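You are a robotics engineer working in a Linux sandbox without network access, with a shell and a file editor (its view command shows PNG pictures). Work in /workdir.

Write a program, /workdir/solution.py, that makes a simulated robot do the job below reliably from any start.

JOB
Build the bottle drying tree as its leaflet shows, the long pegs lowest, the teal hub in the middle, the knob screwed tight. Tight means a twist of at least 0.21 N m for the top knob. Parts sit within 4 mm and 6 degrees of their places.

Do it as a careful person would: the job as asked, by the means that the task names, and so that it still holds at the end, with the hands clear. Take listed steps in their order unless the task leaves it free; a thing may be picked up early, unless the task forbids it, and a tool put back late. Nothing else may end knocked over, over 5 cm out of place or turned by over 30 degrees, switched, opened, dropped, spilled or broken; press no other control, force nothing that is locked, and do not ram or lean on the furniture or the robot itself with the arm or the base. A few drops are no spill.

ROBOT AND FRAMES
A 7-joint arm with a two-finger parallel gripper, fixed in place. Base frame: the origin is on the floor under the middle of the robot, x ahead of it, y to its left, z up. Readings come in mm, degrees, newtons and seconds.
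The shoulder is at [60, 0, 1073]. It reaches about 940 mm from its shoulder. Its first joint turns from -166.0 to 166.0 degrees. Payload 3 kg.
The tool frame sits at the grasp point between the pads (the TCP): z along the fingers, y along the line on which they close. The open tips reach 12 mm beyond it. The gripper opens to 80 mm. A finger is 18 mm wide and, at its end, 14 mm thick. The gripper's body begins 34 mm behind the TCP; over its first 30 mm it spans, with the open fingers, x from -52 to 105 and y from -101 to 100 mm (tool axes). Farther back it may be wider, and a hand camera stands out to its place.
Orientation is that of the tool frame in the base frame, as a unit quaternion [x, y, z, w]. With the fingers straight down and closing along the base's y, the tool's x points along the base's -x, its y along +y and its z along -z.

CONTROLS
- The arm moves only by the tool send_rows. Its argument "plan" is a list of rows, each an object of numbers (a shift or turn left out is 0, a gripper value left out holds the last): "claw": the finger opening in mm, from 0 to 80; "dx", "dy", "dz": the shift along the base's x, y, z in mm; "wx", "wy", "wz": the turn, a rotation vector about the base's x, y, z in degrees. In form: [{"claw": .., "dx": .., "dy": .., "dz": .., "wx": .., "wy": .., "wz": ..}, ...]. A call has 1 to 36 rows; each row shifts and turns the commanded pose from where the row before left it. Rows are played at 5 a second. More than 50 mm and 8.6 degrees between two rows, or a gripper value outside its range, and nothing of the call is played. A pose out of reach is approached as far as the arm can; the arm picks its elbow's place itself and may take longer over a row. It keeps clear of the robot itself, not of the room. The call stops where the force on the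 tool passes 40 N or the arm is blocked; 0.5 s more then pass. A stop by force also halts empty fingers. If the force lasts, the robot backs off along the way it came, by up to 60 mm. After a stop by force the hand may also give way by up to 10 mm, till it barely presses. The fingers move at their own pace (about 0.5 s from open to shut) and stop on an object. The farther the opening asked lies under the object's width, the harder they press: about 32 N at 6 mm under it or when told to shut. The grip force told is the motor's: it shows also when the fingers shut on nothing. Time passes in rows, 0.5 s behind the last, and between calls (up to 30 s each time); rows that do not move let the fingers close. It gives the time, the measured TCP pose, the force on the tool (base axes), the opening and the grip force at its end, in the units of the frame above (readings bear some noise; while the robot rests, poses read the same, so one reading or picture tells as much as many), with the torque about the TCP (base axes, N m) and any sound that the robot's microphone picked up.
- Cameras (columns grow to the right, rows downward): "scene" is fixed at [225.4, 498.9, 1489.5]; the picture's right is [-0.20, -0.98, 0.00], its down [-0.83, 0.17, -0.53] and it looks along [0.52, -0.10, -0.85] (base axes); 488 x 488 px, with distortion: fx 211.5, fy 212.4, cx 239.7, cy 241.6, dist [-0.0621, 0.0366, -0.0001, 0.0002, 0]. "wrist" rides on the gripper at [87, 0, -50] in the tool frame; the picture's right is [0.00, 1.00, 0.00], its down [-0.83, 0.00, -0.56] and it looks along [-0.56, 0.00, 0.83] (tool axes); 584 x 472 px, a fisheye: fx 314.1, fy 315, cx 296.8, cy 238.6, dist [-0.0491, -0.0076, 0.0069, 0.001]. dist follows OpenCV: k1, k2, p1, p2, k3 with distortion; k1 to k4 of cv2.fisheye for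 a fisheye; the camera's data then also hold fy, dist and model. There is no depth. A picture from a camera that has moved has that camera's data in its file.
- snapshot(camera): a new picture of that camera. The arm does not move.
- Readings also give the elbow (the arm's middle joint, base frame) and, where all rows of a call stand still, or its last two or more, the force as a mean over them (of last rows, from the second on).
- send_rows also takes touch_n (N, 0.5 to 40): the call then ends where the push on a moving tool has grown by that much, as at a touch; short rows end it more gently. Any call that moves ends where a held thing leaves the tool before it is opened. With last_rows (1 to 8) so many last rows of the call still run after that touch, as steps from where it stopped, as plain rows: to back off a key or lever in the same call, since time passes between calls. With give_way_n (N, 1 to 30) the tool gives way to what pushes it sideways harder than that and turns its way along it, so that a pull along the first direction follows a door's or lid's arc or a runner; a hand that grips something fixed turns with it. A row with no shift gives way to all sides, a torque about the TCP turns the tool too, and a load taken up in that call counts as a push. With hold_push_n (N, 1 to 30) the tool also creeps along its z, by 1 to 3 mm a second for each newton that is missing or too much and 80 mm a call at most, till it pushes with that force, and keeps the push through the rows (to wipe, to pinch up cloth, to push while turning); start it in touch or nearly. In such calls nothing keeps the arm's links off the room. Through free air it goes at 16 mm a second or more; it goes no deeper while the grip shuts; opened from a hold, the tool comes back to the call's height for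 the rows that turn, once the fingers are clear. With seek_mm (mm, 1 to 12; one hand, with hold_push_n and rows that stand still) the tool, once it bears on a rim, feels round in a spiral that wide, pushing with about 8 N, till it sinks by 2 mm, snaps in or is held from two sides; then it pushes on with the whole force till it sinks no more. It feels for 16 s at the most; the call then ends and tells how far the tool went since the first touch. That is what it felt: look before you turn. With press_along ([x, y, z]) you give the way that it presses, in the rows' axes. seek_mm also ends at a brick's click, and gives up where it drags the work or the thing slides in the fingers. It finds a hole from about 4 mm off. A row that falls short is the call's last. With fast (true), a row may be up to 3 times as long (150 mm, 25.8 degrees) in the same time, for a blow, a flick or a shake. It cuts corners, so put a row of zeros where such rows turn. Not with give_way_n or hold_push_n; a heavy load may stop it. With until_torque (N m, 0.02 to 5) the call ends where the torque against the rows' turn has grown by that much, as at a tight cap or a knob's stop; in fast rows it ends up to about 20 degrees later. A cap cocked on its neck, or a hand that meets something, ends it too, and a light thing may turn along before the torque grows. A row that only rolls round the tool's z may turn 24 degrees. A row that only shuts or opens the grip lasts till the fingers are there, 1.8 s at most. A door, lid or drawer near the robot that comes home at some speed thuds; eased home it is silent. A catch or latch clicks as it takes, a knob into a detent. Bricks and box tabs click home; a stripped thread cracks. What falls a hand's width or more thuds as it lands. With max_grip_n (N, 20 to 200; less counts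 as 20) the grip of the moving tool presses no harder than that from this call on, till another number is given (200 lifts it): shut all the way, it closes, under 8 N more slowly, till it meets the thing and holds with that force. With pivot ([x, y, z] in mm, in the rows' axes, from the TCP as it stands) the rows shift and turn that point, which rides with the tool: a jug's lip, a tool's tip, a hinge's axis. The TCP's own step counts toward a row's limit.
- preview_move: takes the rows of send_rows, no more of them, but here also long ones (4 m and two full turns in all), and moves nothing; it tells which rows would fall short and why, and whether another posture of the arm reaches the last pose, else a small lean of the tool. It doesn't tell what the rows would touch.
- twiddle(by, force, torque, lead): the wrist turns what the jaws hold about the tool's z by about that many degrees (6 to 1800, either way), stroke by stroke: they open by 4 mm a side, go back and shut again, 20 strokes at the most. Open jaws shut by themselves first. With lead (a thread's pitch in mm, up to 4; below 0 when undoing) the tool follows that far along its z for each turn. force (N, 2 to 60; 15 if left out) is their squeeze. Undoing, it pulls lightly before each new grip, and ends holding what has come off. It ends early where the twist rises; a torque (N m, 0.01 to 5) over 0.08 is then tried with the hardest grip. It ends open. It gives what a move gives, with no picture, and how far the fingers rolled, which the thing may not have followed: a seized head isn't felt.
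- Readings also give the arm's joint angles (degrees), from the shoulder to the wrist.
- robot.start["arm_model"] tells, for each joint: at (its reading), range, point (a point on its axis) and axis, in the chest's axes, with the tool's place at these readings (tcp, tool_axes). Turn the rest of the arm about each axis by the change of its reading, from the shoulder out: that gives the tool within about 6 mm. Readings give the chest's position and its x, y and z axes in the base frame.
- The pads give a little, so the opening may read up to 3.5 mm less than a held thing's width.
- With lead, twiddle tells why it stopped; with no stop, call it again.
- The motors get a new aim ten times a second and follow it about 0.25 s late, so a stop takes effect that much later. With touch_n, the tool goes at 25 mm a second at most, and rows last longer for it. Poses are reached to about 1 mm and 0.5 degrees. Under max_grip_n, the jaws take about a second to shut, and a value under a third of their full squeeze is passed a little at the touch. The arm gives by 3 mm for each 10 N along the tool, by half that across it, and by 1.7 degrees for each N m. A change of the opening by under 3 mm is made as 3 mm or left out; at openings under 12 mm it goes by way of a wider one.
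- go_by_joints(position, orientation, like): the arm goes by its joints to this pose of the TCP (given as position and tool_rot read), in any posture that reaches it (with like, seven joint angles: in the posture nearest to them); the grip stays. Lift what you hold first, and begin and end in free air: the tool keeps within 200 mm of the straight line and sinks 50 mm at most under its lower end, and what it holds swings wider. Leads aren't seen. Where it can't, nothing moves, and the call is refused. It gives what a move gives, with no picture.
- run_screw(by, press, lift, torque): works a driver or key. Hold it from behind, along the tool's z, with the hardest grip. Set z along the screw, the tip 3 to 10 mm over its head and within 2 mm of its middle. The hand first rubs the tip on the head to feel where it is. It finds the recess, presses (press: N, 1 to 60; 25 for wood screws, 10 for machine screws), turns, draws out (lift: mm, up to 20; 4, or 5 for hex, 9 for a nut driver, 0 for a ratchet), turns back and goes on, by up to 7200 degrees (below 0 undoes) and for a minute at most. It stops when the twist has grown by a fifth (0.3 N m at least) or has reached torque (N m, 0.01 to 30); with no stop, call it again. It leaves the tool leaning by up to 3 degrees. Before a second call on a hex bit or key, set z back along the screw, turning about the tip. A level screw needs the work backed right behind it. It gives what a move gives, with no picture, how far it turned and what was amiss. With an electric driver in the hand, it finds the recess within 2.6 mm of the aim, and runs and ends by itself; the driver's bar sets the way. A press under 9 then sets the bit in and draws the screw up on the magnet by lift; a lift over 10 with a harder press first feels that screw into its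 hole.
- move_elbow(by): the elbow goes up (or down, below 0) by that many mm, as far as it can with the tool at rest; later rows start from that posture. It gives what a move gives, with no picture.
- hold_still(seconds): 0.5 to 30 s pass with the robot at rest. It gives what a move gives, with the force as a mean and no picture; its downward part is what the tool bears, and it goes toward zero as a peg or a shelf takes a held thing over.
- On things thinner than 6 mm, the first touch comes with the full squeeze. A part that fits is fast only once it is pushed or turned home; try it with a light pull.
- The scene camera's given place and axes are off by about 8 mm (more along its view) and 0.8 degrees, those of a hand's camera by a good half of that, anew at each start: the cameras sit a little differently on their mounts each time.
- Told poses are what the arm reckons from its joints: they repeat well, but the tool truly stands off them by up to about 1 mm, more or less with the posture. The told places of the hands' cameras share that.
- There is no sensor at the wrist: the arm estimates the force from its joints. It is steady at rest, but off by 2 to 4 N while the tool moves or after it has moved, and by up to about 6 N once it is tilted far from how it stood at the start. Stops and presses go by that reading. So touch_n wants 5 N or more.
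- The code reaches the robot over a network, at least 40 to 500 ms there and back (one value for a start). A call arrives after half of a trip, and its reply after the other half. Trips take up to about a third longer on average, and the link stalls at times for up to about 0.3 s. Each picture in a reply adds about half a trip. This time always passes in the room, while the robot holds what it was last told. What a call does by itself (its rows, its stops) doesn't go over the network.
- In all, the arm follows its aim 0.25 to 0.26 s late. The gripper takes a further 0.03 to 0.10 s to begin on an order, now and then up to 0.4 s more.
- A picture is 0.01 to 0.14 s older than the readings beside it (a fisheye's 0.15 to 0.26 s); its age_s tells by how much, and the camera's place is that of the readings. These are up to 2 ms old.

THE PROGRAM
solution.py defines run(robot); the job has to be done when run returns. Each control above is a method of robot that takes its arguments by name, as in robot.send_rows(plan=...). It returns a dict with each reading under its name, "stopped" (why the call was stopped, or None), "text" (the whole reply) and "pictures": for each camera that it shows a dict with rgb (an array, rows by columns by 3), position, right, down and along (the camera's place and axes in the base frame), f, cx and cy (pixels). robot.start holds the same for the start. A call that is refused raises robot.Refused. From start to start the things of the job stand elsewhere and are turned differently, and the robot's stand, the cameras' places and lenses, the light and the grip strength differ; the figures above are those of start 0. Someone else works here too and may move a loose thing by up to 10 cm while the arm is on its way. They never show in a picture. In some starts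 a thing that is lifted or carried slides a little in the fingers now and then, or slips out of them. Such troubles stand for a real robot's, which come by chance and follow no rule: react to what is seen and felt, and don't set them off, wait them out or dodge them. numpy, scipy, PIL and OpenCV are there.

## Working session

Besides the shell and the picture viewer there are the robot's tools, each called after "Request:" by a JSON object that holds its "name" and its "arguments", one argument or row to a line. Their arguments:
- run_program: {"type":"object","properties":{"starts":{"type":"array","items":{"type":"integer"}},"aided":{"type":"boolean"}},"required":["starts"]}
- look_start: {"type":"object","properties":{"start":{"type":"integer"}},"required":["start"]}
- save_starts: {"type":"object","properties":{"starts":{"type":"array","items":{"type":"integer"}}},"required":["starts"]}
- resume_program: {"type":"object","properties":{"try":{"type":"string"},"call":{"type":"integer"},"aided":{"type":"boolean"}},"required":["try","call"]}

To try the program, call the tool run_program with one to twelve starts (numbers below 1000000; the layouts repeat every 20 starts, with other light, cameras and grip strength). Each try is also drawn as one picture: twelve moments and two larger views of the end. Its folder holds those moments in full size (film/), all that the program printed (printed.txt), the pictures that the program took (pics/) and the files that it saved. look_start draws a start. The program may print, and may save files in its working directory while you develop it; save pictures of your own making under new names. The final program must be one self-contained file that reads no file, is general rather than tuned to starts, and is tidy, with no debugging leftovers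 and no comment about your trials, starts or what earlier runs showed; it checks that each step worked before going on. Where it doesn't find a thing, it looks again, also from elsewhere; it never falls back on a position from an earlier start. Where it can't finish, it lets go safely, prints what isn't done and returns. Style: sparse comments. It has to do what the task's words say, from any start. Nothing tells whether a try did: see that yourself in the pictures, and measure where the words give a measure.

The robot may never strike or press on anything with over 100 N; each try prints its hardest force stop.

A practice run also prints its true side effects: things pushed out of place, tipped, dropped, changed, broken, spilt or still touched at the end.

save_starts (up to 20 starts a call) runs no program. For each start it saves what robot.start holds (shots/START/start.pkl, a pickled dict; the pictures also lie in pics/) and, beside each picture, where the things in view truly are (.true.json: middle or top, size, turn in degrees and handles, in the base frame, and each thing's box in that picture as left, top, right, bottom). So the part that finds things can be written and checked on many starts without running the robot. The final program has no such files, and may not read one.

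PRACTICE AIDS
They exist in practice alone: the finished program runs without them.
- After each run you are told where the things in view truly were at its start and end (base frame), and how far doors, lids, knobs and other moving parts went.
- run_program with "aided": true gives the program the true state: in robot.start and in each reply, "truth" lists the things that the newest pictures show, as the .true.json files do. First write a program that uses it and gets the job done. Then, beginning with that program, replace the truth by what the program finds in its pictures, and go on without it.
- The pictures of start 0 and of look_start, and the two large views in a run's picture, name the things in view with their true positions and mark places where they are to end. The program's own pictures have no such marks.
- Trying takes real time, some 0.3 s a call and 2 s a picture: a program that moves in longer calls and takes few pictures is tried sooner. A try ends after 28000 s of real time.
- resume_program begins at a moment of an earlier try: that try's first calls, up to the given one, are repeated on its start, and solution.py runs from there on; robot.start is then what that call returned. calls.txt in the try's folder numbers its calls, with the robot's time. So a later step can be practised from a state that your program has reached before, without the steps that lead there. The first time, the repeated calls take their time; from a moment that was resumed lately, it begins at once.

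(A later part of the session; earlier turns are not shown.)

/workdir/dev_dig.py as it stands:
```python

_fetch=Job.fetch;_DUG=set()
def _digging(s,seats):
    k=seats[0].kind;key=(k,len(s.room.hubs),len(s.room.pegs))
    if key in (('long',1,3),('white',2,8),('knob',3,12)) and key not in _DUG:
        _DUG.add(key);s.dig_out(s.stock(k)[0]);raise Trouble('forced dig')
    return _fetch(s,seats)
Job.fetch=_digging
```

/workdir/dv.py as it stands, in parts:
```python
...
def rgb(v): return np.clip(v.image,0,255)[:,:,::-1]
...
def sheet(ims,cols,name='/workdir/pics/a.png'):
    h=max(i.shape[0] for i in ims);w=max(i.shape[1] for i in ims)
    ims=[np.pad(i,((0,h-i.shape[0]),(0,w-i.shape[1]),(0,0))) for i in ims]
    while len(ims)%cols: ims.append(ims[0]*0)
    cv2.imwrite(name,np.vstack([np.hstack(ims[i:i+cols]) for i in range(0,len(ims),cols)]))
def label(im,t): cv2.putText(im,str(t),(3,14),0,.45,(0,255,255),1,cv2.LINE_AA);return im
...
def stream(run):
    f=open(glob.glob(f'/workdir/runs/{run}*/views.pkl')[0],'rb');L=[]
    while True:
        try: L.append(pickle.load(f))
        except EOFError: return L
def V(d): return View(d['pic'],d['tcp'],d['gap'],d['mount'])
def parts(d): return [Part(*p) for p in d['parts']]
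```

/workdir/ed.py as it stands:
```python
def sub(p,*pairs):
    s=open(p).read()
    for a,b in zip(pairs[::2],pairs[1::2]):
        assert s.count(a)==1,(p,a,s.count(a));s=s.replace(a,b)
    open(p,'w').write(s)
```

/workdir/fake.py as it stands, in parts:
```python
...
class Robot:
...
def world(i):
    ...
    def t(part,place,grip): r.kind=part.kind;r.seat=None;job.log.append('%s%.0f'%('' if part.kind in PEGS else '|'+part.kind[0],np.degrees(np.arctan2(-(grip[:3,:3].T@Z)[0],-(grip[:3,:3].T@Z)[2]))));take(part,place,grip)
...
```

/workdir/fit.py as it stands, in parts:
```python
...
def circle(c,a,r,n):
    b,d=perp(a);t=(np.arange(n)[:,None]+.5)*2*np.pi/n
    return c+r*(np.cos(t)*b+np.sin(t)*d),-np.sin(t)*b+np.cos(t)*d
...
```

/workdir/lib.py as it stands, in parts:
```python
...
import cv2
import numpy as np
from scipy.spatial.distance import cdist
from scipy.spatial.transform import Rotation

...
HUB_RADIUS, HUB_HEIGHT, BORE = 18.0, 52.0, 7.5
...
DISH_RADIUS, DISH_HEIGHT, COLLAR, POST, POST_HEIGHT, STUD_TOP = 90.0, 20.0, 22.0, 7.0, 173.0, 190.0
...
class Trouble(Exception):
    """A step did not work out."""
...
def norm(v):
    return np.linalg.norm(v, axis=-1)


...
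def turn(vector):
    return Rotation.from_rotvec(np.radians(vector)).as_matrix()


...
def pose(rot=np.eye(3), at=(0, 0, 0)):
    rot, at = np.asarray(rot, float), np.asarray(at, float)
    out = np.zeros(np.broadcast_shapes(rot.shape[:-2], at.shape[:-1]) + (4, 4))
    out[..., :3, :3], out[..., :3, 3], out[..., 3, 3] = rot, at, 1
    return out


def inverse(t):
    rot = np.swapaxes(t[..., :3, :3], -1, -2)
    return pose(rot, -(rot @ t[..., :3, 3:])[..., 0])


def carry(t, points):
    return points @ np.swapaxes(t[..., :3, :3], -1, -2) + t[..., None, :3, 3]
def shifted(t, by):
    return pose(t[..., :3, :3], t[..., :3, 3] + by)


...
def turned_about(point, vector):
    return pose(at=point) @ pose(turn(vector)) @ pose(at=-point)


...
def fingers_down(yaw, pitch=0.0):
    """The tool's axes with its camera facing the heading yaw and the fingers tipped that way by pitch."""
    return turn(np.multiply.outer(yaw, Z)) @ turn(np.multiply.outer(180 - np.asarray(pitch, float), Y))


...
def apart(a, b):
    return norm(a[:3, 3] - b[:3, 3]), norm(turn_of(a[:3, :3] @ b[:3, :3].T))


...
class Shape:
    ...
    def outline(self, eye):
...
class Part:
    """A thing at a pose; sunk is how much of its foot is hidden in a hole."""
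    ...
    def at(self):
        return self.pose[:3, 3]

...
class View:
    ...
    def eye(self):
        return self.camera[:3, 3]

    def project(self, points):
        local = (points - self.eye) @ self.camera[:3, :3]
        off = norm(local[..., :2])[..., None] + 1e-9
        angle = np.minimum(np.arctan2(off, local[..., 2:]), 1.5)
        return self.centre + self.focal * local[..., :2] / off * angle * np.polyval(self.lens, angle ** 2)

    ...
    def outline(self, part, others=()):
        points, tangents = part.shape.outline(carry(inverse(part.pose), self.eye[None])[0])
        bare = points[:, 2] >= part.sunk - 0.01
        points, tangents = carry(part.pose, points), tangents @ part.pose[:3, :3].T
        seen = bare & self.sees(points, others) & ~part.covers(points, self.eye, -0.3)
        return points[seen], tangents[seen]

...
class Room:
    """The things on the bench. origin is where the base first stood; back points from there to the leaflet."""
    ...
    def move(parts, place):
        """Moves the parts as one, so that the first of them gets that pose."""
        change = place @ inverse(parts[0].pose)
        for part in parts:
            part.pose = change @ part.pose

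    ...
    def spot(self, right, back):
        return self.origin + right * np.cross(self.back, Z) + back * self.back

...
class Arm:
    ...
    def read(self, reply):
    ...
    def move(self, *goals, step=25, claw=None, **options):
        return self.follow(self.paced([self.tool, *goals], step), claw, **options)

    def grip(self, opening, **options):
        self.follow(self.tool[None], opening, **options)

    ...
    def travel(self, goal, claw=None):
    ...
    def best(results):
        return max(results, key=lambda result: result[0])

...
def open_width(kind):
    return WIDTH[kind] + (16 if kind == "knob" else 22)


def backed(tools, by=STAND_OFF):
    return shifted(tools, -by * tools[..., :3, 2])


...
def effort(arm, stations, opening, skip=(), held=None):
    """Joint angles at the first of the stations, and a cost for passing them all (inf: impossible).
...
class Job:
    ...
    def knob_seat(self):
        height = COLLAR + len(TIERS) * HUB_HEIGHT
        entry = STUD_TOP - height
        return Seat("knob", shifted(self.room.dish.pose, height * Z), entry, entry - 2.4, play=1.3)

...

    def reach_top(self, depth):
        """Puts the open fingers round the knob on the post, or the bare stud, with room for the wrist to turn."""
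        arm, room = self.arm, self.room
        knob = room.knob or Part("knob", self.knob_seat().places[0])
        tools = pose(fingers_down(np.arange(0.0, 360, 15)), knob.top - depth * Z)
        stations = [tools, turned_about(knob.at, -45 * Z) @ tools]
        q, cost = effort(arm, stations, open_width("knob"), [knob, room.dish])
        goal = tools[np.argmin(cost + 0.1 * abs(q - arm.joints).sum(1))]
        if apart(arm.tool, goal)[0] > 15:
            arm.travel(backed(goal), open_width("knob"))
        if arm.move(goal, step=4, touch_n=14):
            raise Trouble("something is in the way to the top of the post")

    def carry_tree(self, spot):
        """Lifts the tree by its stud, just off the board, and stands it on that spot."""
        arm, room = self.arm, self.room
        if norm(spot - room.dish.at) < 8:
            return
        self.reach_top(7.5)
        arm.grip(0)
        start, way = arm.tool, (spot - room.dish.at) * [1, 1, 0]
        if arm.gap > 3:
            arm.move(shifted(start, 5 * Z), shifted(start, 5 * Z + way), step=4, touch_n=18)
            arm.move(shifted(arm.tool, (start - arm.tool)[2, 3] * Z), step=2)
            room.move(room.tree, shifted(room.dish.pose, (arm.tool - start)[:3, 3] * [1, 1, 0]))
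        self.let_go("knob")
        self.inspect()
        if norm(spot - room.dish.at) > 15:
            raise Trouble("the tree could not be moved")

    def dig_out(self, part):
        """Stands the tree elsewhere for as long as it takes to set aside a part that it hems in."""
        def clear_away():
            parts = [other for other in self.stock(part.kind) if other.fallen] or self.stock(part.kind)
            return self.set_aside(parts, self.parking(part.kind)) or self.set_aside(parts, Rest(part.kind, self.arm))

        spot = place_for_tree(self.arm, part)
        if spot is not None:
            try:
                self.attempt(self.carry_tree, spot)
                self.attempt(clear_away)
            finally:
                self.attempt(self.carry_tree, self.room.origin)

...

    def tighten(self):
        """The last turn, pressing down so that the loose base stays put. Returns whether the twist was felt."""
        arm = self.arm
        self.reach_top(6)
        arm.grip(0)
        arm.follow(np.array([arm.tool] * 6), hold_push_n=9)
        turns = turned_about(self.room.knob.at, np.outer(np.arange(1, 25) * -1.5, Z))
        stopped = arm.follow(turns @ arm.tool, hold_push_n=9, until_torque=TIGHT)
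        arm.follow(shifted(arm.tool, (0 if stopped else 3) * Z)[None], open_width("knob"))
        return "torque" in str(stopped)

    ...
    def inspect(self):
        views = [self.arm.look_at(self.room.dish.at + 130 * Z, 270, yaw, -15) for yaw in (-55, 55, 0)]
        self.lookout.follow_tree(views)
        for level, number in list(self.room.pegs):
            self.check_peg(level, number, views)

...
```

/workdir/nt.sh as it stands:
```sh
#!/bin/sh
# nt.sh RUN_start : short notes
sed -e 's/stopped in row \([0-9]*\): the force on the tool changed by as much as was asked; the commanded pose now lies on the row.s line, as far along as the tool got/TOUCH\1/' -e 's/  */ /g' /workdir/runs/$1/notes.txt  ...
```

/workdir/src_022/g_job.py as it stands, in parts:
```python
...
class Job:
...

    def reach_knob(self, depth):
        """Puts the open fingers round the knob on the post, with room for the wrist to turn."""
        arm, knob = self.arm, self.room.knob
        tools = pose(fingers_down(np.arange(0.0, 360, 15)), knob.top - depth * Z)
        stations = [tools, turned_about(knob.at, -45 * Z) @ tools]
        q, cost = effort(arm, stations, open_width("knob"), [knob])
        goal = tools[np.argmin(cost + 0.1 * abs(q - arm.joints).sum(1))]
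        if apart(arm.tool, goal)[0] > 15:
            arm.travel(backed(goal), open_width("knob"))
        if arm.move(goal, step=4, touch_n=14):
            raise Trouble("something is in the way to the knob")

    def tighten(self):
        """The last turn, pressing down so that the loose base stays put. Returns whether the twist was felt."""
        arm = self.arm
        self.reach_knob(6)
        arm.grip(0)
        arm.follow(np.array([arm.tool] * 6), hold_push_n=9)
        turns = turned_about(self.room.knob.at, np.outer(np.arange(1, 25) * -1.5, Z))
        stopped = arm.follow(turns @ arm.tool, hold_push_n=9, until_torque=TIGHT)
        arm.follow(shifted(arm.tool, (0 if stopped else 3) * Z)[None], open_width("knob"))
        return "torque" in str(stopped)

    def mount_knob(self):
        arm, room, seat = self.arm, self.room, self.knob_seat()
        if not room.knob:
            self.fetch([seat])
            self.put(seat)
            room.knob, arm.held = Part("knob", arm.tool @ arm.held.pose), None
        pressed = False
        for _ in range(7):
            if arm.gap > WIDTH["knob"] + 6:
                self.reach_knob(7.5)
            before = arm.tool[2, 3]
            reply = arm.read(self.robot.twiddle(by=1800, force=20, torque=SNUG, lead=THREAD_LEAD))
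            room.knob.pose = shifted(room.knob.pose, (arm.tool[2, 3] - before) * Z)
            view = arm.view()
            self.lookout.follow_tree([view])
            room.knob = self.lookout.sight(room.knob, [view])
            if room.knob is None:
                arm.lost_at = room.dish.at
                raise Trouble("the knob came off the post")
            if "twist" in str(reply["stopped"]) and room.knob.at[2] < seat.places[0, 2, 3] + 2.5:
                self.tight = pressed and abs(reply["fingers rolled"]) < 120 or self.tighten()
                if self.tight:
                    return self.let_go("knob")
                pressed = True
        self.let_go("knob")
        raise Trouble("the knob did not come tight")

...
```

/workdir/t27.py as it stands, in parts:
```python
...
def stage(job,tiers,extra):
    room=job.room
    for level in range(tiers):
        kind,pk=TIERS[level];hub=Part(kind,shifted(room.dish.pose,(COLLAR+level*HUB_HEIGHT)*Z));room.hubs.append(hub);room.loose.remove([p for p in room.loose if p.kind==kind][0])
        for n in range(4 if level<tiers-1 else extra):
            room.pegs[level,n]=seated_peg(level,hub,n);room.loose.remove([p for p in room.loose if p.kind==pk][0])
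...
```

Request:
{"name": "run_program", "arguments": {
  "starts": [126,132,133,134,135,139],
  "aided": true
}}

```text
start 126: the program ran to its end; ended at 1331 s after 562 calls; force stops 0; side effects: none; picture: runs/023_start126/film.png
truly, at the start (base frame, mm): long peg middle [187.0, 781.0, 824.0], turned -45.0 degrees; long peg middle [219.0, 750.0, 824.0], turned -45.0 degrees; long peg middle [219.0, 813.0, 824.0], turned -45.0 degrees; long peg middle [251.0, 781.0, 824.0], turned -45.0 degrees; peg hub middle [346.0, 750.0, 788.0], turned -45.0 degrees; short peg middle [548.0, 350.0, 807.0], turned -45.0 degrees; short peg middle [580.0, 318.0, 807.0], turned -45.0 degrees; short peg middle [580.0, 382.0, 807.0], turned -45.0 degrees; short peg middle [612.0, 350.0, 807.0], turned -45.0 degrees; peg hub middle [483.0, 291.0, 788.0], turned -133.0 degrees; short peg middle [612.0, 414.0, 807.0], turned -45.0 degrees; short peg middle [643.0, 382.0, 807.0], turned -45.0 degrees; short peg middle [643.0, 445.0, 807.0], turned -45.0 degrees; short peg middle [675.0, 414.0, 807.0], turned -45.0 degrees; peg hub middle [244.0, 633.0, 788.0], turned -45.0 degrees; top knob middle [606.0, 547.0, 773.0], turned 48.0 degrees
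truly, at the end (base frame, mm): long peg middle [455.0, 555.0, 845.0], turned -104.0 degrees; long peg middle [455.0, 682.0, 845.0], turned -50.0 degrees; long peg middle [519.0, 618.0, 845.0], turned -62.0 degrees; long peg middle [392.0, 618.0, 845.0], turned -14.0 degrees; peg hub middle [346.0, 750.0, 788.0], turned -45.0 degrees; short peg middle [548.0, 350.0, 807.0], turned -45.0 degrees; short peg middle [418.0, 582.0, 883.0], turned 135.0 degrees; short peg middle [580.0, 382.0, 807.0], turned -45.0 degrees; short peg middle [612.0, 350.0, 807.0], turned -45.0 degrees; peg hub middle [455.0, 619.0, 862.0], turned -90.0 degrees; short peg middle [612.0, 414.0, 807.0], turned 162.0 degrees; short peg middle [644.0, 382.0, 807.0], turned -45.0 degrees; short peg middle [418.0, 656.0, 883.0], turned 121.0 degrees; short peg middle [492.0, 581.0, 883.0], turned -59.0 degrees; peg hub middle [455.0, 618.0, 810.0], turned 0.0 degrees; top knob middle [258.0, 670.0, 773.0], turned 84.0 degrees
Stopped: there was no way to take a short peg to its place. Not done: 1 of the short pegs of tier 2, the white hub of tier 3, 4 of the short pegs of tier 3, screwing the knob tight.

start 132: the program ran to its end; ended at 582 s after 253 calls; force stops 0; side effects: none; picture: runs/023_start132/film.png
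truly, at the start (base frame, mm): long peg middle [223.0, 675.0, 824.0], turned -45.0 degrees; long peg middle [255.0, 643.0, 824.0], turned -45.0 degrees; long peg middle [255.0, 707.0, 824.0], turned -45.0 degrees; long peg middle [286.0, 675.0, 824.0], turned -45.0 degrees; peg hub middle [382.0, 643.0, 788.0], turned -45.0 degrees; short peg middle [583.0, 244.0, 807.0], turned -45.0 degrees; short peg middle [615.0, 212.0, 807.0], turned -45.0 degrees; short peg middle [615.0, 276.0, 807.0], turned -45.0 degrees; short peg middle [647.0, 244.0, 807.0], turned -45.0 degrees; peg hub middle [444.0, 274.0, 788.0], turned -33.0 degrees; short peg middle [647.0, 308.0, 807.0], turned -45.0 degrees; short peg middle [679.0, 276.0, 807.0], turned -45.0 degrees; short peg middle [679.0, 339.0, 807.0], turned -45.0 degrees; short peg middle [711.0, 308.0, 807.0], turned -45.0 degrees; peg hub middle [253.0, 474.0, 788.0], turned -154.0 degrees; top knob middle [632.0, 437.0, 773.0], turned -42.0 degrees
truly, at the end (base frame, mm): long peg middle [515.0, 453.0, 845.0], turned -155.0 degrees; long peg middle [478.0, 575.0, 845.0], turned 147.0 degrees; long peg middle [436.0, 496.0, 845.0], turned 115.0 degrees; long peg middle [222.0, 676.0, 824.0], turned -44.0 degrees; peg hub middle [382.0, 643.0, 788.0], turned -45.0 degrees; short peg middle [583.0, 244.0, 807.0], turned -45.0 degrees; short peg middle [615.0, 212.0, 807.0], turned -45.0 degrees; short peg middle [615.0, 276.0, 807.0], turned -45.0 degrees; short peg middle [647.0, 244.0, 807.0], turned -45.0 degrees; peg hub middle [444.0, 274.0, 788.0], turned -33.0 degrees; short peg middle [647.0, 308.0, 807.0], turned -45.0 degrees; short peg middle [679.0, 276.0, 807.0], turned -45.0 degrees; short peg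 middle [679.0, 339.0, 807.0], turned -45.0 degrees; short peg middle [711.0, 308.0, 807.0], turned -45.0 degrees; peg hub middle [497.0, 514.0, 810.0], turned 106.0 degrees; top knob middle [322.0, 531.0, 773.0], turned 64.0 degrees
Stopped: the fingers missed the long peg. Not done: 2 of the long pegs of tier 1, the teal hub of tier 2, 4 of the short pegs of tier 2, the white hub of tier 3, 4 of the short pegs of tier 3, screwing the knob tight.

start 133: the program ran to its end; ended at 1372 s after 569 calls; force stops 3, the hardest at 59 N; side effects: none; picture: runs/023_start133/film.png
truly, at the start (base frame, mm): long peg middle [152.0, 675.0, 824.0], turned -45.0 degrees; long peg middle [184.0, 644.0, 824.0], turned -45.0 degrees; long peg middle [184.0, 707.0, 824.0], turned -45.0 degrees; long peg middle [215.0, 675.0, 824.0], turned -45.0 degrees; peg hub middle [311.0, 644.0, 788.0], turned -45.0 degrees; short peg middle [513.0, 244.0, 807.0], turned -45.0 degrees; short peg middle [544.0, 212.0, 807.0], turned -45.0 degrees; short peg middle [544.0, 276.0, 807.0], turned -45.0 degrees; short peg middle [576.0, 244.0, 807.0], turned -45.0 degrees; peg hub middle [451.0, 209.0, 788.0], turned -150.0 degrees; short peg middle [576.0, 308.0, 807.0], turned -45.0 degrees; short peg middle [608.0, 276.0, 807.0], turned -45.0 degrees; short peg middle [608.0, 340.0, 807.0], turned -45.0 degrees; short peg middle [640.0, 308.0, 807.0], turned -45.0 degrees; peg hub middle [208.0, 527.0, 788.0], turned -45.0 degrees; top knob middle [532.0, 435.0, 773.0], turned -119.0 degrees
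truly, at the end (base frame, mm): long peg middle [454.0, 587.0, 845.0], turned -47.0 degrees; long peg middle [349.0, 516.0, 845.0], turned -84.0 degrees; long peg middle [437.0, 499.0, 845.0], turned -137.0 degrees; long peg middle [366.0, 604.0, 845.0], turned -42.0 degrees; peg hub middle [402.0, 552.0, 914.0], turned 33.0 degrees; short peg middle [358.0, 523.0, 935.0], turned 74.0 degrees; short peg middle [431.0, 508.0, 935.0], turned -16.0 degrees; short peg middle [373.0, 596.0, 935.0], turned 109.0 degrees; short peg middle [446.0, 581.0, 935.0], turned 132.0 degrees; peg hub middle [401.0, 552.0, 862.0], turned -147.0 degrees; short peg middle [453.0, 541.0, 883.0], turned 50.0 degrees; short peg middle [350.0, 562.0, 883.0], turned 50.0 degrees; short peg middle [391.0, 500.0, 883.0], turned -88.0 degrees; short peg middle [412.0, 603.0, 883.0], turned 118.0 degrees; peg hub middle [401.0, 552.0, 810.0], turned -56.0 degrees; top knob middle [313.0, 652.0, 773.0], turned -29.0 degrees
Stopped: the arm was held up on its way. Not done: screwing the knob tight.

start 134: the program crashed; ended at 1624 s after 526 calls; force stops 0; side effects: none; picture: runs/023_start134/film.png
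truly, at the start (base frame, mm): long peg middle [152.0, 605.0, 824.0], turned -45.0 degrees; long peg middle [184.0, 573.0, 824.0], turned -45.0 degrees; long peg middle [184.0, 636.0, 824.0], turned -45.0 degrees; long peg middle [215.0, 605.0, 824.0], turned -45.0 degrees; peg hub middle [311.0, 573.0, 788.0], turned -45.0 degrees; short peg middle [513.0, 173.0, 807.0], turned -45.0 degrees; short peg middle [544.0, 142.0, 807.0], turned -45.0 degrees; short peg middle [544.0, 205.0, 807.0], turned -45.0 degrees; short peg middle [576.0, 173.0, 807.0], turned -45.0 degrees; peg hub middle [352.0, 246.0, 788.0], turned 5.0 degrees; short peg middle [576.0, 237.0, 807.0], turned -45.0 degrees; short peg middle [608.0, 205.0, 807.0], turned -45.0 degrees; short peg middle [608.0, 269.0, 807.0], turned -45.0 degrees; short peg middle [640.0, 237.0, 807.0], turned -45.0 degrees; peg hub middle [208.0, 456.0, 788.0], turned -45.0 degrees; top knob middle [587.0, 382.0, 773.0], turned 6.0 degrees
truly, at the end (base frame, mm): long peg middle [454.0, 381.0, 845.0], turned -72.0 degrees; long peg middle [367.0, 400.0, 845.0], turned 47.0 degrees; long peg middle [386.0, 488.0, 845.0], turned 60.0 degrees; long peg middle [474.0, 469.0, 845.0], turned -49.0 degrees; peg hub middle [420.0, 434.0, 914.0], turned 32.0 degrees; short peg middle [465.0, 462.0, 935.0], turned 18.0 degrees; short peg middle [376.0, 406.0, 935.0], turned 113.0 degrees; short peg middle [448.0, 390.0, 935.0], turned 23.0 degrees; short peg middle [392.0, 479.0, 935.0], turned -157.0 degrees; peg hub middle [420.0, 434.0, 862.0], turned 122.0 degrees; short peg middle [409.0, 383.0, 883.0], turned 63.0 degrees; short peg middle [432.0, 486.0, 883.0], turned 140.0 degrees; short peg middle [472.0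, 423.0, 883.0], turned -27.0 degrees; short peg middle [369.0, 446.0, 883.0], turned -152.0 degrees; peg hub middle [420.0, 435.0, 810.0], turned 32.0 degrees; top knob middle [420.0, 434.0, 951.0], turned 43.0 degrees
Traceback (most recent call last):
  File "solution.py", line 1673, in run
    job.build()
    ~~~~~~~~~^^
  File "solution.py", line 1664, in build
    self.attempt(self.inspect)
    ~~~~~~~~~~~~^^^^^^^^^^^^^^
  File "solution.py", line 1631, in attempt
    return step(*arguments)
  File "solution.py", line 1698, in new
    r=old(*a,**k)
  File "solution.py", line 1619, in inspect
    self.lookout.follow_tree(views)
    ~~~~~~~~~~~~~~~~~~~~~~~~^^^^^^^
  File "solution.py", line 1698, in new
    r=old(*a,**k)
  File "solution.py", line 1192, in follow_tree
    return self.find_tree_again()
           ~~~~~~~~~~~~~~~~~~~~^^
  File "solution.py", line 1209, in find_tree_again
    tree = settle(assembly(room.dish, room.tree[1:]), views, yaws=range(-45, 45, 5))
                  ~~~~~~~~^^^^^^^^^^^^^^^^^^^^^^^^^^
  File "solution.py", line 363, in assembly
    return Part(base.kind, base.pose, shape=Shape(edges, rods, solids))
                                            ~~~~~^^^^^^^^^^^^^^^^^^^^^
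  File "solution.py", line 216, in __init__
    self.balls = self.beads(self.solids) if balls is None else balls
                 ~~~~~~~~~~^^^^^^^^^^^^^
  File "solution.py", line 223, in beads
    for at in np.linspace(a + inset, b - inset, int(norm(b - a) / r) + 1)])
              ~~~~~~~~~~~^^^^^^^^^^^^^^^^^^^^^^^^^^^^^^^^^^^^^^^^^^^^^^^^
numpy._core._exceptions._ArrayMemoryError: Unable to allocate 2.69 TiB for an array with shape (369346235650,) and data type float64

start 135: the program ran to its end; ended at 977 s after 444 calls; force stops 0; side effects: yellow bottle tipped; yellow bottle was pushed out of place; picture: runs/023_start135/film.png
truly, at the start (base frame, mm): long peg middle [223.0, 746.0, 824.0], turned -45.0 degrees; long peg middle [255.0, 714.0, 824.0], turned -45.0 degrees; long peg middle [255.0, 778.0, 824.0], turned -45.0 degrees; long peg middle [286.0, 746.0, 824.0], turned -45.0 degrees; peg hub middle [382.0, 714.0, 788.0], turned -45.0 degrees; short peg middle [583.0, 315.0, 807.0], turned -45.0 degrees; short peg middle [615.0, 283.0, 807.0], turned -45.0 degrees; short peg middle [615.0, 346.0, 807.0], turned -45.0 degrees; short peg middle [647.0, 315.0, 807.0], turned -45.0 degrees; peg hub middle [479.0, 320.0, 788.0], turned -91.0 degrees; short peg middle [647.0, 378.0, 807.0], turned -45.0 degrees; short peg middle [679.0, 346.0, 807.0], turned -45.0 degrees; short peg middle [679.0, 410.0, 807.0], turned -45.0 degrees; short peg middle [711.0, 378.0, 807.0], turned -45.0 degrees; peg hub middle [251.0, 538.0, 788.0], turned 81.0 degrees; top knob middle [652.0, 499.0, 773.0], turned -71.0 degrees
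truly, at the end (base frame, mm): long peg middle [450.0, 529.0, 845.0], turned -146.0 degrees; long peg middle [535.0, 624.0, 845.0], turned -92.0 degrees; long peg middle [254.0, 714.0, 824.0], turned 168.0 degrees; long peg middle [540.0, 534.0, 845.0], turned -104.0 degrees; peg hub middle [382.0, 714.0, 788.0], turned -45.0 degrees; short peg middle [583.0, 315.0, 807.0], turned -45.0 degrees; short peg middle [615.0, 283.0, 807.0], turned -45.0 degrees; short peg middle [615.0, 347.0, 807.0], turned -45.0 degrees; short peg middle [647.0, 315.0, 807.0], turned -45.0 degrees; peg hub middle [479.0, 320.0, 788.0], turned -91.0 degrees; short peg middle [647.0, 378.0, 807.0], turned -45.0 degrees; short peg middle [679.0, 347.0, 807.0], turned -45.0 degrees; short peg middle [679.0, 410.0, 807.0], turned -45.0 degrees; short peg middle [711.0, 378.0, 807.0], turned -45.0 degrees; peg hub middle [493.0, 577.0, 810.0], turned -42.0 degrees; top knob middle [294.0, 635.0, 773.0], turned -41.0 degrees
Stopped: the arm was held up on its way. Not done: 2 of the long pegs of tier 1, the teal hub of tier 2, 4 of the short pegs of tier 2, the white hub of tier 3, 4 of the short pegs of tier 3, screwing the knob tight.

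start 139: the program ran to its end; ended at 1370 s after 474 calls; force stops 2, the hardest at 64 N; side effects: dt knob is still touched; picture: runs/023_start139/film.png
truly, at the start (base frame, mm): long peg middle [116.0, 569.0, 824.0], turned -45.0 degrees; long peg middle [148.0, 537.0, 824.0], turned -45.0 degrees; long peg middle [148.0, 601.0, 824.0], turned -45.0 degrees; long peg middle [180.0, 569.0, 824.0], turned -45.0 degrees; peg hub middle [276.0, 538.0, 788.0], turned -45.0 degrees; short peg middle [477.0, 138.0, 807.0], turned -45.0 degrees; short peg middle [509.0, 106.0, 807.0], turned -45.0 degrees; short peg middle [509.0, 170.0, 807.0], turned -45.0 degrees; short peg middle [541.0, 138.0, 807.0], turned -45.0 degrees; peg hub middle [357.0, 154.0, 788.0], turned -33.0 degrees; short peg middle [541.0, 202.0, 807.0], turned -45.0 degrees; short peg middle [573.0, 170.0, 807.0], turned -45.0 degrees; short peg middle [573.0, 234.0, 807.0], turned -45.0 degrees; short peg middle [604.0, 202.0, 807.0], turned -45.0 degrees; peg hub middle [173.0, 421.0, 788.0], turned -45.0 degrees; top knob middle [504.0, 309.0, 773.0], turned -35.0 degrees
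truly, at the end (base frame, mm): long peg middle [330.0, 365.0, 845.0], turned -134.0 degrees; long peg middle [351.0, 453.0, 845.0], turned -44.0 degrees; long peg middle [439.0, 432.0, 845.0], turned -31.0 degrees; long peg middle [418.0, 344.0, 845.0], turned -140.0 degrees; peg hub middle [384.0, 399.0, 914.0], turned -55.0 degrees; short peg middle [414.0, 356.0, 935.0], turned -51.0 degrees; short peg middle [354.0, 442.0, 935.0], turned 26.0 degrees; short peg middle [341.0, 368.0, 935.0], turned -46.0 degrees; short peg middle [427.0, 429.0, 935.0], turned 97.0 degrees; peg hub middle [385.0, 399.0, 862.0], turned -58.0 degrees; short peg middle [436.0, 387.0, 883.0], turned -53.0 degrees; short peg middle [396.0, 450.0, 883.0], turned -4.0 degrees; short peg middle [333.0, 411.0, 883.0], turned 27.0 degrees; short peg middle [373.0, 347.0, 883.0], turned -117.0 degrees; peg hub middle [384.0, 399.0, 810.0], turned -148.0 degrees; top knob middle [384.0, 399.0, 951.0], turned 83.0 degrees
Stopped: the arm was held up on its way. Not done: 2 of the long pegs of tier 1, screwing the knob tight.
```

```bash
cd /workdir && cp sol_022.py solution.py && for s in 126 132 133 134 135 139; do echo "== $s"; ./nt.sh 023_start$s 150 | grep -E "carr|place_for|TROUBLE|followed| ! " | grep -v "TOUCH h=" | head -24; done
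```

```text
== 126
 282 206 v28 place_for_tree long [219.2 812.8 824.3] [ 84.6 -85.1 0. ]
 282 206 v28 carry [ 84.6 -85.1 0. ] 44.81
 324 239 v31 followed [ 83.4 -83.8 -0.7]
 324 239 v31 carried [-1.2 1.4 -0.7] 43.62
 369 272 v34 carry [-83.4 83.8 0.7] 43.62
 436 322 v41 followed [-0.1 7.1 -0.6]
 446 333 v43 carried [-0.1 7.1 -0.6] -0.30
 446 333 v43 TROUBLE Trouble('forced dig')
1085 752 v93 TROUBLE Trouble('there was no way to take a short peg to its place')
1492 992 v122 TROUBLE Trouble('there was no way to take a short peg to its place')
1646 1092 v132 ! stopped in row 7: the held thing left the tool; the commanded pose is now the measured one [-1.2 -2.2 -0.6] [643.6 444.2 869. ] 0.00 
1646 1094 v132 TROUBLE Trouble('the short peg slipped out of the fingers')
2010 1324 v160 TROUBLE Trouble('there was no way to take a short peg to its place')
== 132
 306 218 v28 place_for_tree long [285.4 673.4 824.9] [ 86.3 -83.4 0. ]
 306 218 v28 carry [ 86.3 -83.4 0. ] -44.00
 372 266 v35 followed [ 96.1 -80.2 0.5]
 372 266 v35 carried [9.8 3.2 0.5] -89.05
 410 293 v38 carry [-96.1 80.2 -0.5] -89.05
 479 341 v45 followed [ 30.7 -90.3 0.1]
 489 352 v47 TROUBLE Trouble('the tree could not be moved')
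 489 352 v47 carry [-30.7 90.3 -0.1] -47.68
 550 396 v54 followed [6.1 8. 0. ]
 550 396 v54 carried [6.1 8. 0. ] -74.66
 550 396 v54 TROUBLE Trouble('forced dig')
 606 455 v65 TROUBLE Trouble('the fingers missed the long peg')
 680 524 v77 TROUBLE Trouble('the fingers missed the long peg')
 732 574 v87 TROUBLE Trouble('the fingers missed the long peg')
== 133
 310 241 v29 place_for_tree long [215.2 675.5 824.7] [ 84.3 -85.4 -0. ]
 310 241 v29 carry [ 84.3 -85.4 -0. ] 44.62
 366 281 v32 followed [ 76. -72.9 -0.4]
 366 281 v32 TROUBLE Trouble('the tree could not be moved')
 366 281 v32 carry [ 8.3 -12.5 0.4] 40.36
 402 314 v35 followed [ 84.8 -85.8 -0.6]
 402 314 v35 carried [ 0.5 -0.4 -0.6] 40.25
 444 346 v38 carry [-84.8 85.8 0.6] 40.25
 487 383 v41 followed [ 1.1 1.7 -0.5]
 487 383 v41 carried [ 1.1 1.7 -0.5] 42.91
 487 383 v41 TROUBLE Trouble('forced dig')
 831 607 v65 place_for_tree white [311.1 643.5 788.4] [ 12. -157.3 0.5]
 831 607 v65 carry [ 12. -157.3 0.5] 42.91
 920 667 v73 followed [ 50.9 -14.2 -0. ]
 920 667 v73 TROUBLE Trouble('the tree could not be moved')
 920 667 v73 carry [ -37.7 -141.5 0. ] 7.23
 943 679 v73 ! TOUCH [ -0.5 -1.2 -13.6] [456.8 435.9 963.4] 7.20 q3 32
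 967 705 v76 followed [ 38.9 -65.3 -0. ]
 968 705 v76 TROUBLE Trouble('the tree could not be moved')
 968 705 v76 carry [-25.8 -90.3 0. ] 13.18
 990 716 v76 ! TOUCH [ -2.3 -2.6 -12.2] [441.9 379.2 963.1] 7.20 q3 27
1035 762 v83 followed [ 24. -121.8 -0.4]
1036 762 v83 TROUBLE Trouble('the tree could not be moved')
1036 762 v83 carry [-24. 121.8 0.4] -2.08
== 134
 135 129 v16 TROUBLE Trouble('the knob was no longer where it had been')
 382 318 v36 place_for_tree long [183.4 572.8 824.5] [ 84.5 -85.2 0. ]
 382 318 v36 carry [ 84.5 -85.2 0. ] 44.79
 427 356 v39 followed [ 84.2 -83.6 -0.5]
 427 356 v39 carried [-0.3 1.5 -0.5] 44.81
 473 391 v42 carry [-84.2 83.6 0.5] 44.81
 521 428 v45 followed [ 0.6 1.3 -0.8]
 522 428 v45 carried [ 0.6 1.3 -0.8] 44.86
 522 428 v45 TROUBLE Trouble('forced dig')
 870 668 v69 place_for_tree white [310.7 572.5 788.2] [ 13. -156.9 0.8]
 870 668 v69 carry [ 13. -156.9 0.8] 44.86
 933 713 v72 followed [ 13. -154. -0.7]
 934 713 v72 carried [-0.6 1.6 -0.7] 44.87
 976 749 v75 carry [-13. 154. 0.7] 44.87
1033 790 v78 followed [ 1.3 -0.9 -0.5]
1034 790 v78 carried [ 1.3 -0.9 -0.5] 44.82
1034 790 v78 TROUBLE Trouble('forced dig')
1353 994 v98 place_for_tree knob [250.6 464.1 773.1] [ 83.2 -84.3 0.5]
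1353 994 v98 carry [ 83.2 -84.3 0.5] 44.82
1447 1053 v105 followed [ 53.1 -106.2 -0.5]
1449 1053 v105 TROUBLE Trouble('the tree could not be moved')
1449 1053 v105 carry [31.4 21. 0.5] 40.45
1514 1113 v112 followed [ 80.2 -87. -0.3]
1517 1113 v112 carried [-4.3 -1.9 -0.3] 30.70
== 135
 292 221 v28 place_for_tree long [253.9 777.8 824.8] [ 84.4 -85.3 0. ]
 292 221 v28 carry [ 84.4 -85.3 0. ] 44.72
 358 270 v35 followed [ 89.4 -79.6 -0.6]
 358 270 v35 carried [ 4.9 5.7 -0.6] -1.18
 399 300 v38 carry [-89.4 79.6 0.6] -1.18
 473 351 v45 followed [ 92. -15.4 -0.2]
 484 364 v47 TROUBLE Trouble('the tree could not be moved')
 484 364 v47 carry [-92. 15.4 0.2] -46.81
 523 394 v50 followed [ 1.4 0.3 -0.4]
 523 394 v50 carried [ 1.4 0.3 -0.4] -47.10
 523 394 v50 TROUBLE Trouble('forced dig')
 578 446 v61 ! TOUCH [-2.8 -2.9 6.7] [561.9 651.3 890.3] 34.80 q3 -2
 584 452 v61 TROUBLE Trouble('the fingers missed the long peg')
 640 510 v73 TROUBLE Trouble('the long peg was no longer where it had been')
 896 630 v100 TROUBLE Trouble('the long peg would not go in')
1207 838 v132 TROUBLE Trouble('the arm was held up on its way')
1327 895 v138 TROUBLE Trouble('the arm was held up on its way')
1411 944 v142 TROUBLE Trouble('the arm was held up on its way')
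== 139
 324 237 v28 place_for_tree long [147.9 536.9 824.7] [ 85. -84.7 -0. ]
 324 237 v28 carry [ 85. -84.7 -0. ] -44.89
 367 274 v31 followed [ 84.5 -83.7 -0.3]
 367 274 v31 carried [-0.5 1. -0.3] -45.08
 407 305 v34 carry [-84.5 83.7 0.3] -45.08
 449 340 v37 followed [ 1.3 0.6 -0.7]
 449 340 v37 carried [ 1.3 0.6 -0.7] -45.05
 449 340 v37 TROUBLE Trouble('forced dig')
 814 563 v61 place_for_tree white [275.4 537.2 788.6] [ 13.1 -156.1 0.7]
 814 563 v61 carry [ 13.1 -156.1 0.7] -45.05
 899 618 v68 followed [ 35.7 -124.3 -0.5]
 901 618 v68 TROUBLE Trouble('the tree could not be moved')
 901 618 v68 carry [-21.2 -31.3 0.5] -63.53
 962 670 v75 followed [ 21.3 -127.8 -0.5]
 964 670 v75 TROUBLE Trouble('the tree could not be moved')
 964 670 v75 carry [ -6.9 -27.8 0.5] -55.23
1002 703 v78 followed [ 14.9 -155.1 -0.3]
1004 703 v78 carried [ 0.5 0.4 -0.3] -55.62
1041 735 v81 carry [-14.9 155.1 0.3] -55.62
1106 775 v84 followed [-0.6 0.9 -0.5]
1107 775 v84 carried [-0.6 0.9 -0.5] -56.25
1107 775 v84 TROUBLE Trouble('forced dig')
1409 967 v104 place_for_tree knob [219.4 459.2 773.1] [ 85.6 -85.6 0.5]
1409 967 v104 carry [ 85.6 -85.6 0.5] -56.25
```

```bash
cd /workdir && cat > t47.py <<'EOF'
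from dv import *
ims=[]
for run,idx in (('023_start126',(34,35,36,37,38,40)),('023_start132',(28,29,30,31,32,34)),('023_start133',(65,66,67,68,69,72)),('023_start139',(61,62,63,64,65,67))):
    L=stream(run)
    for i in idx:
        d=L[i];v=V(d);P=parts(d);im=rgb(v).astype('uint8').copy()
        for p in P:
            if norm(p.at-P[0].at)<60 or p.at[2]>770:
                for q in v.project(v.outline(p)[0]): cv2.circle(im,(int(q[0]),int(q[1])),1,(0,0,255),-1)
        T=[t for t in d['truth'] or [] if t['name']=='peg hub' and abs(t['centre'][2]-810)<8]
        ims.append(label(cv2.resize(im,None,fx=.55,fy=.55,interpolation=cv2.INTER_AREA),'%s v%d %s'%(run[-3:],i,[(np.round(np.array(t['centre'])[:2]-P[0].at[:2]).astype(int).tolist(),int(t['yaw'])) for t in T])))
sheet(ims,6)
EOF
python3 t47.py; sed -n '/^ 306/,/^ 372/p' <(./nt.sh 023_start132 200); grep -n -i -E "thud|sound" runs/023_start13*/notes.txt | head
```

```text
 306 218 v28 refit long 1 [-1.3 1.3 -1.2] 0.6 s0.79 c1.00 true d[-0.3 1. 1.3] yaw 12
 306 218 v28 refit white 1 [-1.1 -0.4 -0.1] 0.2 -0.2 s0.66 c0.90 true d[-0.6 2.6 0.5] yaw 0
 306 218 v28 place_for_tree long [285.4 673.4 824.9] [ 86.3 -83.4 0. ]
 306 218 v28 carry [ 86.3 -83.4 0. ] -44.00
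 348 241 v28 inspect
 372 266 v35 followed [ 96.1 -80.2 0.5]
```

View /workdir/pics/a.png

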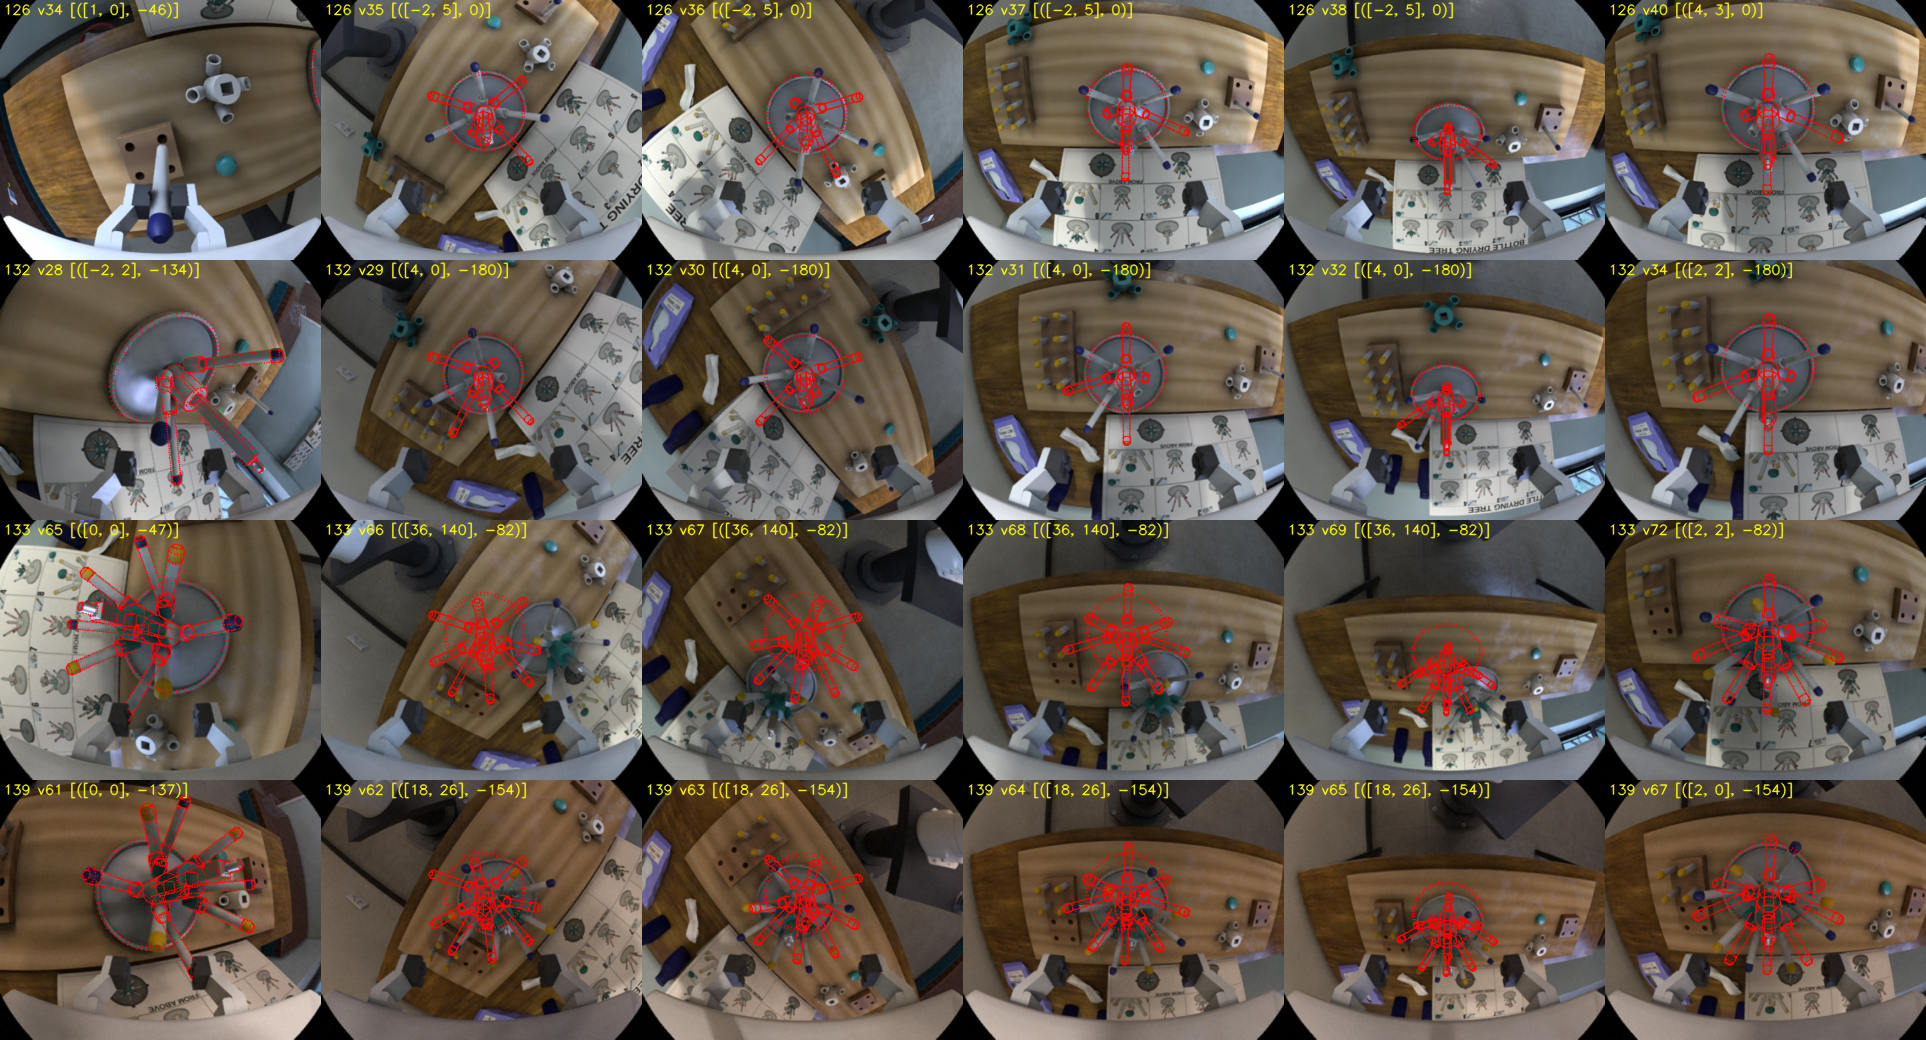

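```bash
cd /workdir && python3 - <<'EOF'
from lib import *
p=Part('dish',pose(turn([.1,.2,44.]),[400,500,762]))
for n in range(41):
    Room.move([p],pose(p.pose[:3,:3],[400+n,500,762]))
    if n%8==0: print(n,abs(p.pose[:3,:3]@p.pose[:3,:3].T-np.eye(3)).max())
EOF
python3 - <<'EOF'
from ed import sub
sub('src/a_base.py',
"""def inverse(t):
    rot = np.swapaxes(t[..., :3, :3], -1, -2)
    return pose(rot, -(rot @ t[..., :3, 3:])[..., 0])


""","",
"import numpy as np\n","import numpy as np\nfrom numpy.linalg import inv as inverse\n")
s=open('src/g_job.py').read()
a=s.index('    def reach_top(self');b=s.index('    def dig_out(self')
s=s[:a]+'''    def reach(self, stations, opening, skip):
        """Moves the open fingers to that pose of the first station from which the others are passed best."""
        arm = self.arm
        q, cost = effort(arm, stations, opening, skip)
        goal = stations[0][np.argmin(cost + 0.1 * abs(q - arm.joints).sum(1))]
        if apart(arm.tool, goal)[0] > 15:
            arm.travel(backed(goal), opening)
        if np.isinf(cost.min()) or arm.move(goal, step=4, touch_n=14):
            raise Trouble("something is in the way to the top of the post")

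    def carry_tree(self, spot):
        """Lifts the tree by its post, just off the board, and stands it on that spot."""
        arm, room = self.arm, self.room
        way = (spot - room.dish.at) * [1, 1, 0]
        if norm(way) < 8:
            return
        height = max(COLLAR + len(room.hubs) * HUB_HEIGHT + 14, POST_HEIGHT - 8)
        tools = room.dish.pose @ pose(fingers_down(np.arange(0.0, 360, 90)), height * Z)
        self.reach([tools, shifted(tools, way)], 30, room.tree)
        arm.grip(0)
        start = arm.tool
        if arm.gap > 3:
            arm.move(shifted(start, 5 * Z), shifted(start, 5 * Z + way), step=4, touch_n=25)
            arm.move(shifted(arm.tool, (start - arm.tool)[2, 3] * Z), step=2)
            room.move(room.tree, shifted(room.dish.pose, (arm.tool - start)[:3, 3] * [1, 1, 0]))
        arm.grip(30)
        arm.move(backed(arm.tool))
        self.inspect()
        if norm(spot - room.dish.at) > 15:
            raise Trouble("the tree could not be moved")

'''+s[b:]
open('src/g_job.py','w').write(s)
sub('src/g_job.py',
"""    def tighten(self):
""","""    def reach_knob(self, depth):
        \"\"\"Puts the open fingers round the knob on the post, with room for the wrist to turn.\"\"\"
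        knob = self.room.knob
        tools = pose(fingers_down(np.arange(0.0, 360, 15)), knob.top - depth * Z)
        self.reach([tools, turned_about(knob.at, -45 * Z) @ tools], open_width("knob"), [knob, self.room.dish])

    def tighten(self):
""",
"self.reach_top(6)","self.reach_knob(6)","self.reach_top(7.5)","self.reach_knob(7.5)",
"yaws=range(-45, 45, 5))","yaws=range(0, 360, 5))")
EOF
cat src/[a-z]_*.py > lib.py; python3 - <<'EOF'
from lib import *
p=Part('dish',pose(turn([.1,.2,44.]),[400,500,762]))
for n in range(401): Room.move([p],pose(p.pose[:3,:3],[400+n,500,762]))
print('exact inverse',abs(p.pose[:3,:3]@p.pose[:3,:3].T-np.eye(3)).max())
EOF
cat > t48.py <<'EOF'
from fake import *
import sys;sys.argv=['',0]
exec(open('t27.py').read().split('for r,inside')[0].split('\n',1)[1])
for i in (6,15,11,0,7,19):
    job=world(i);stage(job,3,4);room=job.room;arm=job.arm
    for z in (0,7):
      knob=Part('knob',shifted(job.knob_seat().places[0],z*Z));room.knob=knob;out=[]
      for d in (6,7.5):
        tools=pose(fingers_down(np.arange(0.0,360,15)),knob.top-d*Z)
        for skip in ([knob],[knob,room.dish]):
            c=effort(arm,[tools,turned_about(knob.at,-45*Z)@tools],open_width('knob'),skip)[1];out.append('%.0f/%d'%(c.min(),np.isfinite(c).sum()))
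      print(i,z,out)
EOF
python3 t48.py
```

```text
0 6.661338147750939e-16
8 4.678257781165485e-12
16 3.069352128015623e-08
24 0.0002014025864010005
32 2.973193993777712
40 nan
exact inverse 4.440892098500626e-16
6 0 ['12/18', '12/18', '15/18', '15/18']
6 7 ['5/18', '5/18', '6/18', '6/18']
15 0 ['12/17', '12/17', '15/17', '15/17']
15 7 ['5/17', '5/17', '6/17', '6/17']
11 0 ['12/18', '12/18', '15/18', '15/18']
11 7 ['5/18', '5/18', '6/18', '6/18']
0 0 ['12/18', '12/18', '15/18', '15/18']
0 7 ['5/18', '5/18', '6/18', '6/18']
7 0 ['13/18', '13/18', '15/18', '15/18']
7 7 ['5/18', '5/18', '6/18', '6/18']
19 0 ['13/18', '13/18', '15/18', '15/18']
19 7 ['5/18', '5/18', '6/18', '6/18']/workdir/lib.py:68: RuntimeWarning: overflow encountered in matmul
  return pose(rot, -(rot @ t[..., :3, 3:])[..., 0])
/workdir/lib.py:547: RuntimeWarning: overflow encountered in matmul
  change = place @ inverse(parts[0].pose)
/workdir/lib.py:547: RuntimeWarning: invalid value encountered in matmul
  change = place @ inverse(parts[0].pose)
/workdir/lib.py:549: RuntimeWarning: invalid value encountered in matmul
  part.pose = change @ part.pose
```

```bash
cd /workdir && python3 - <<'EOF'
from ed import sub
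sub('src/g_job.py','open_width("knob"), [knob, self.room.dish])','open_width("knob"), [knob])')
EOF
./build.sh dev_log.py dev_dig.py; timeout 300 python3 fake.py 6
```

```text
6 r729 c63 |w-57(50) [t d322 43/6] [w d176 40/27] [k d164 None] |k0>rest c76 48 -32 12 -20 |t-57(39) 36 36 -10 0 |w-20(3) -42 -20 -20 -20 |k0 rows 1890 t57
```

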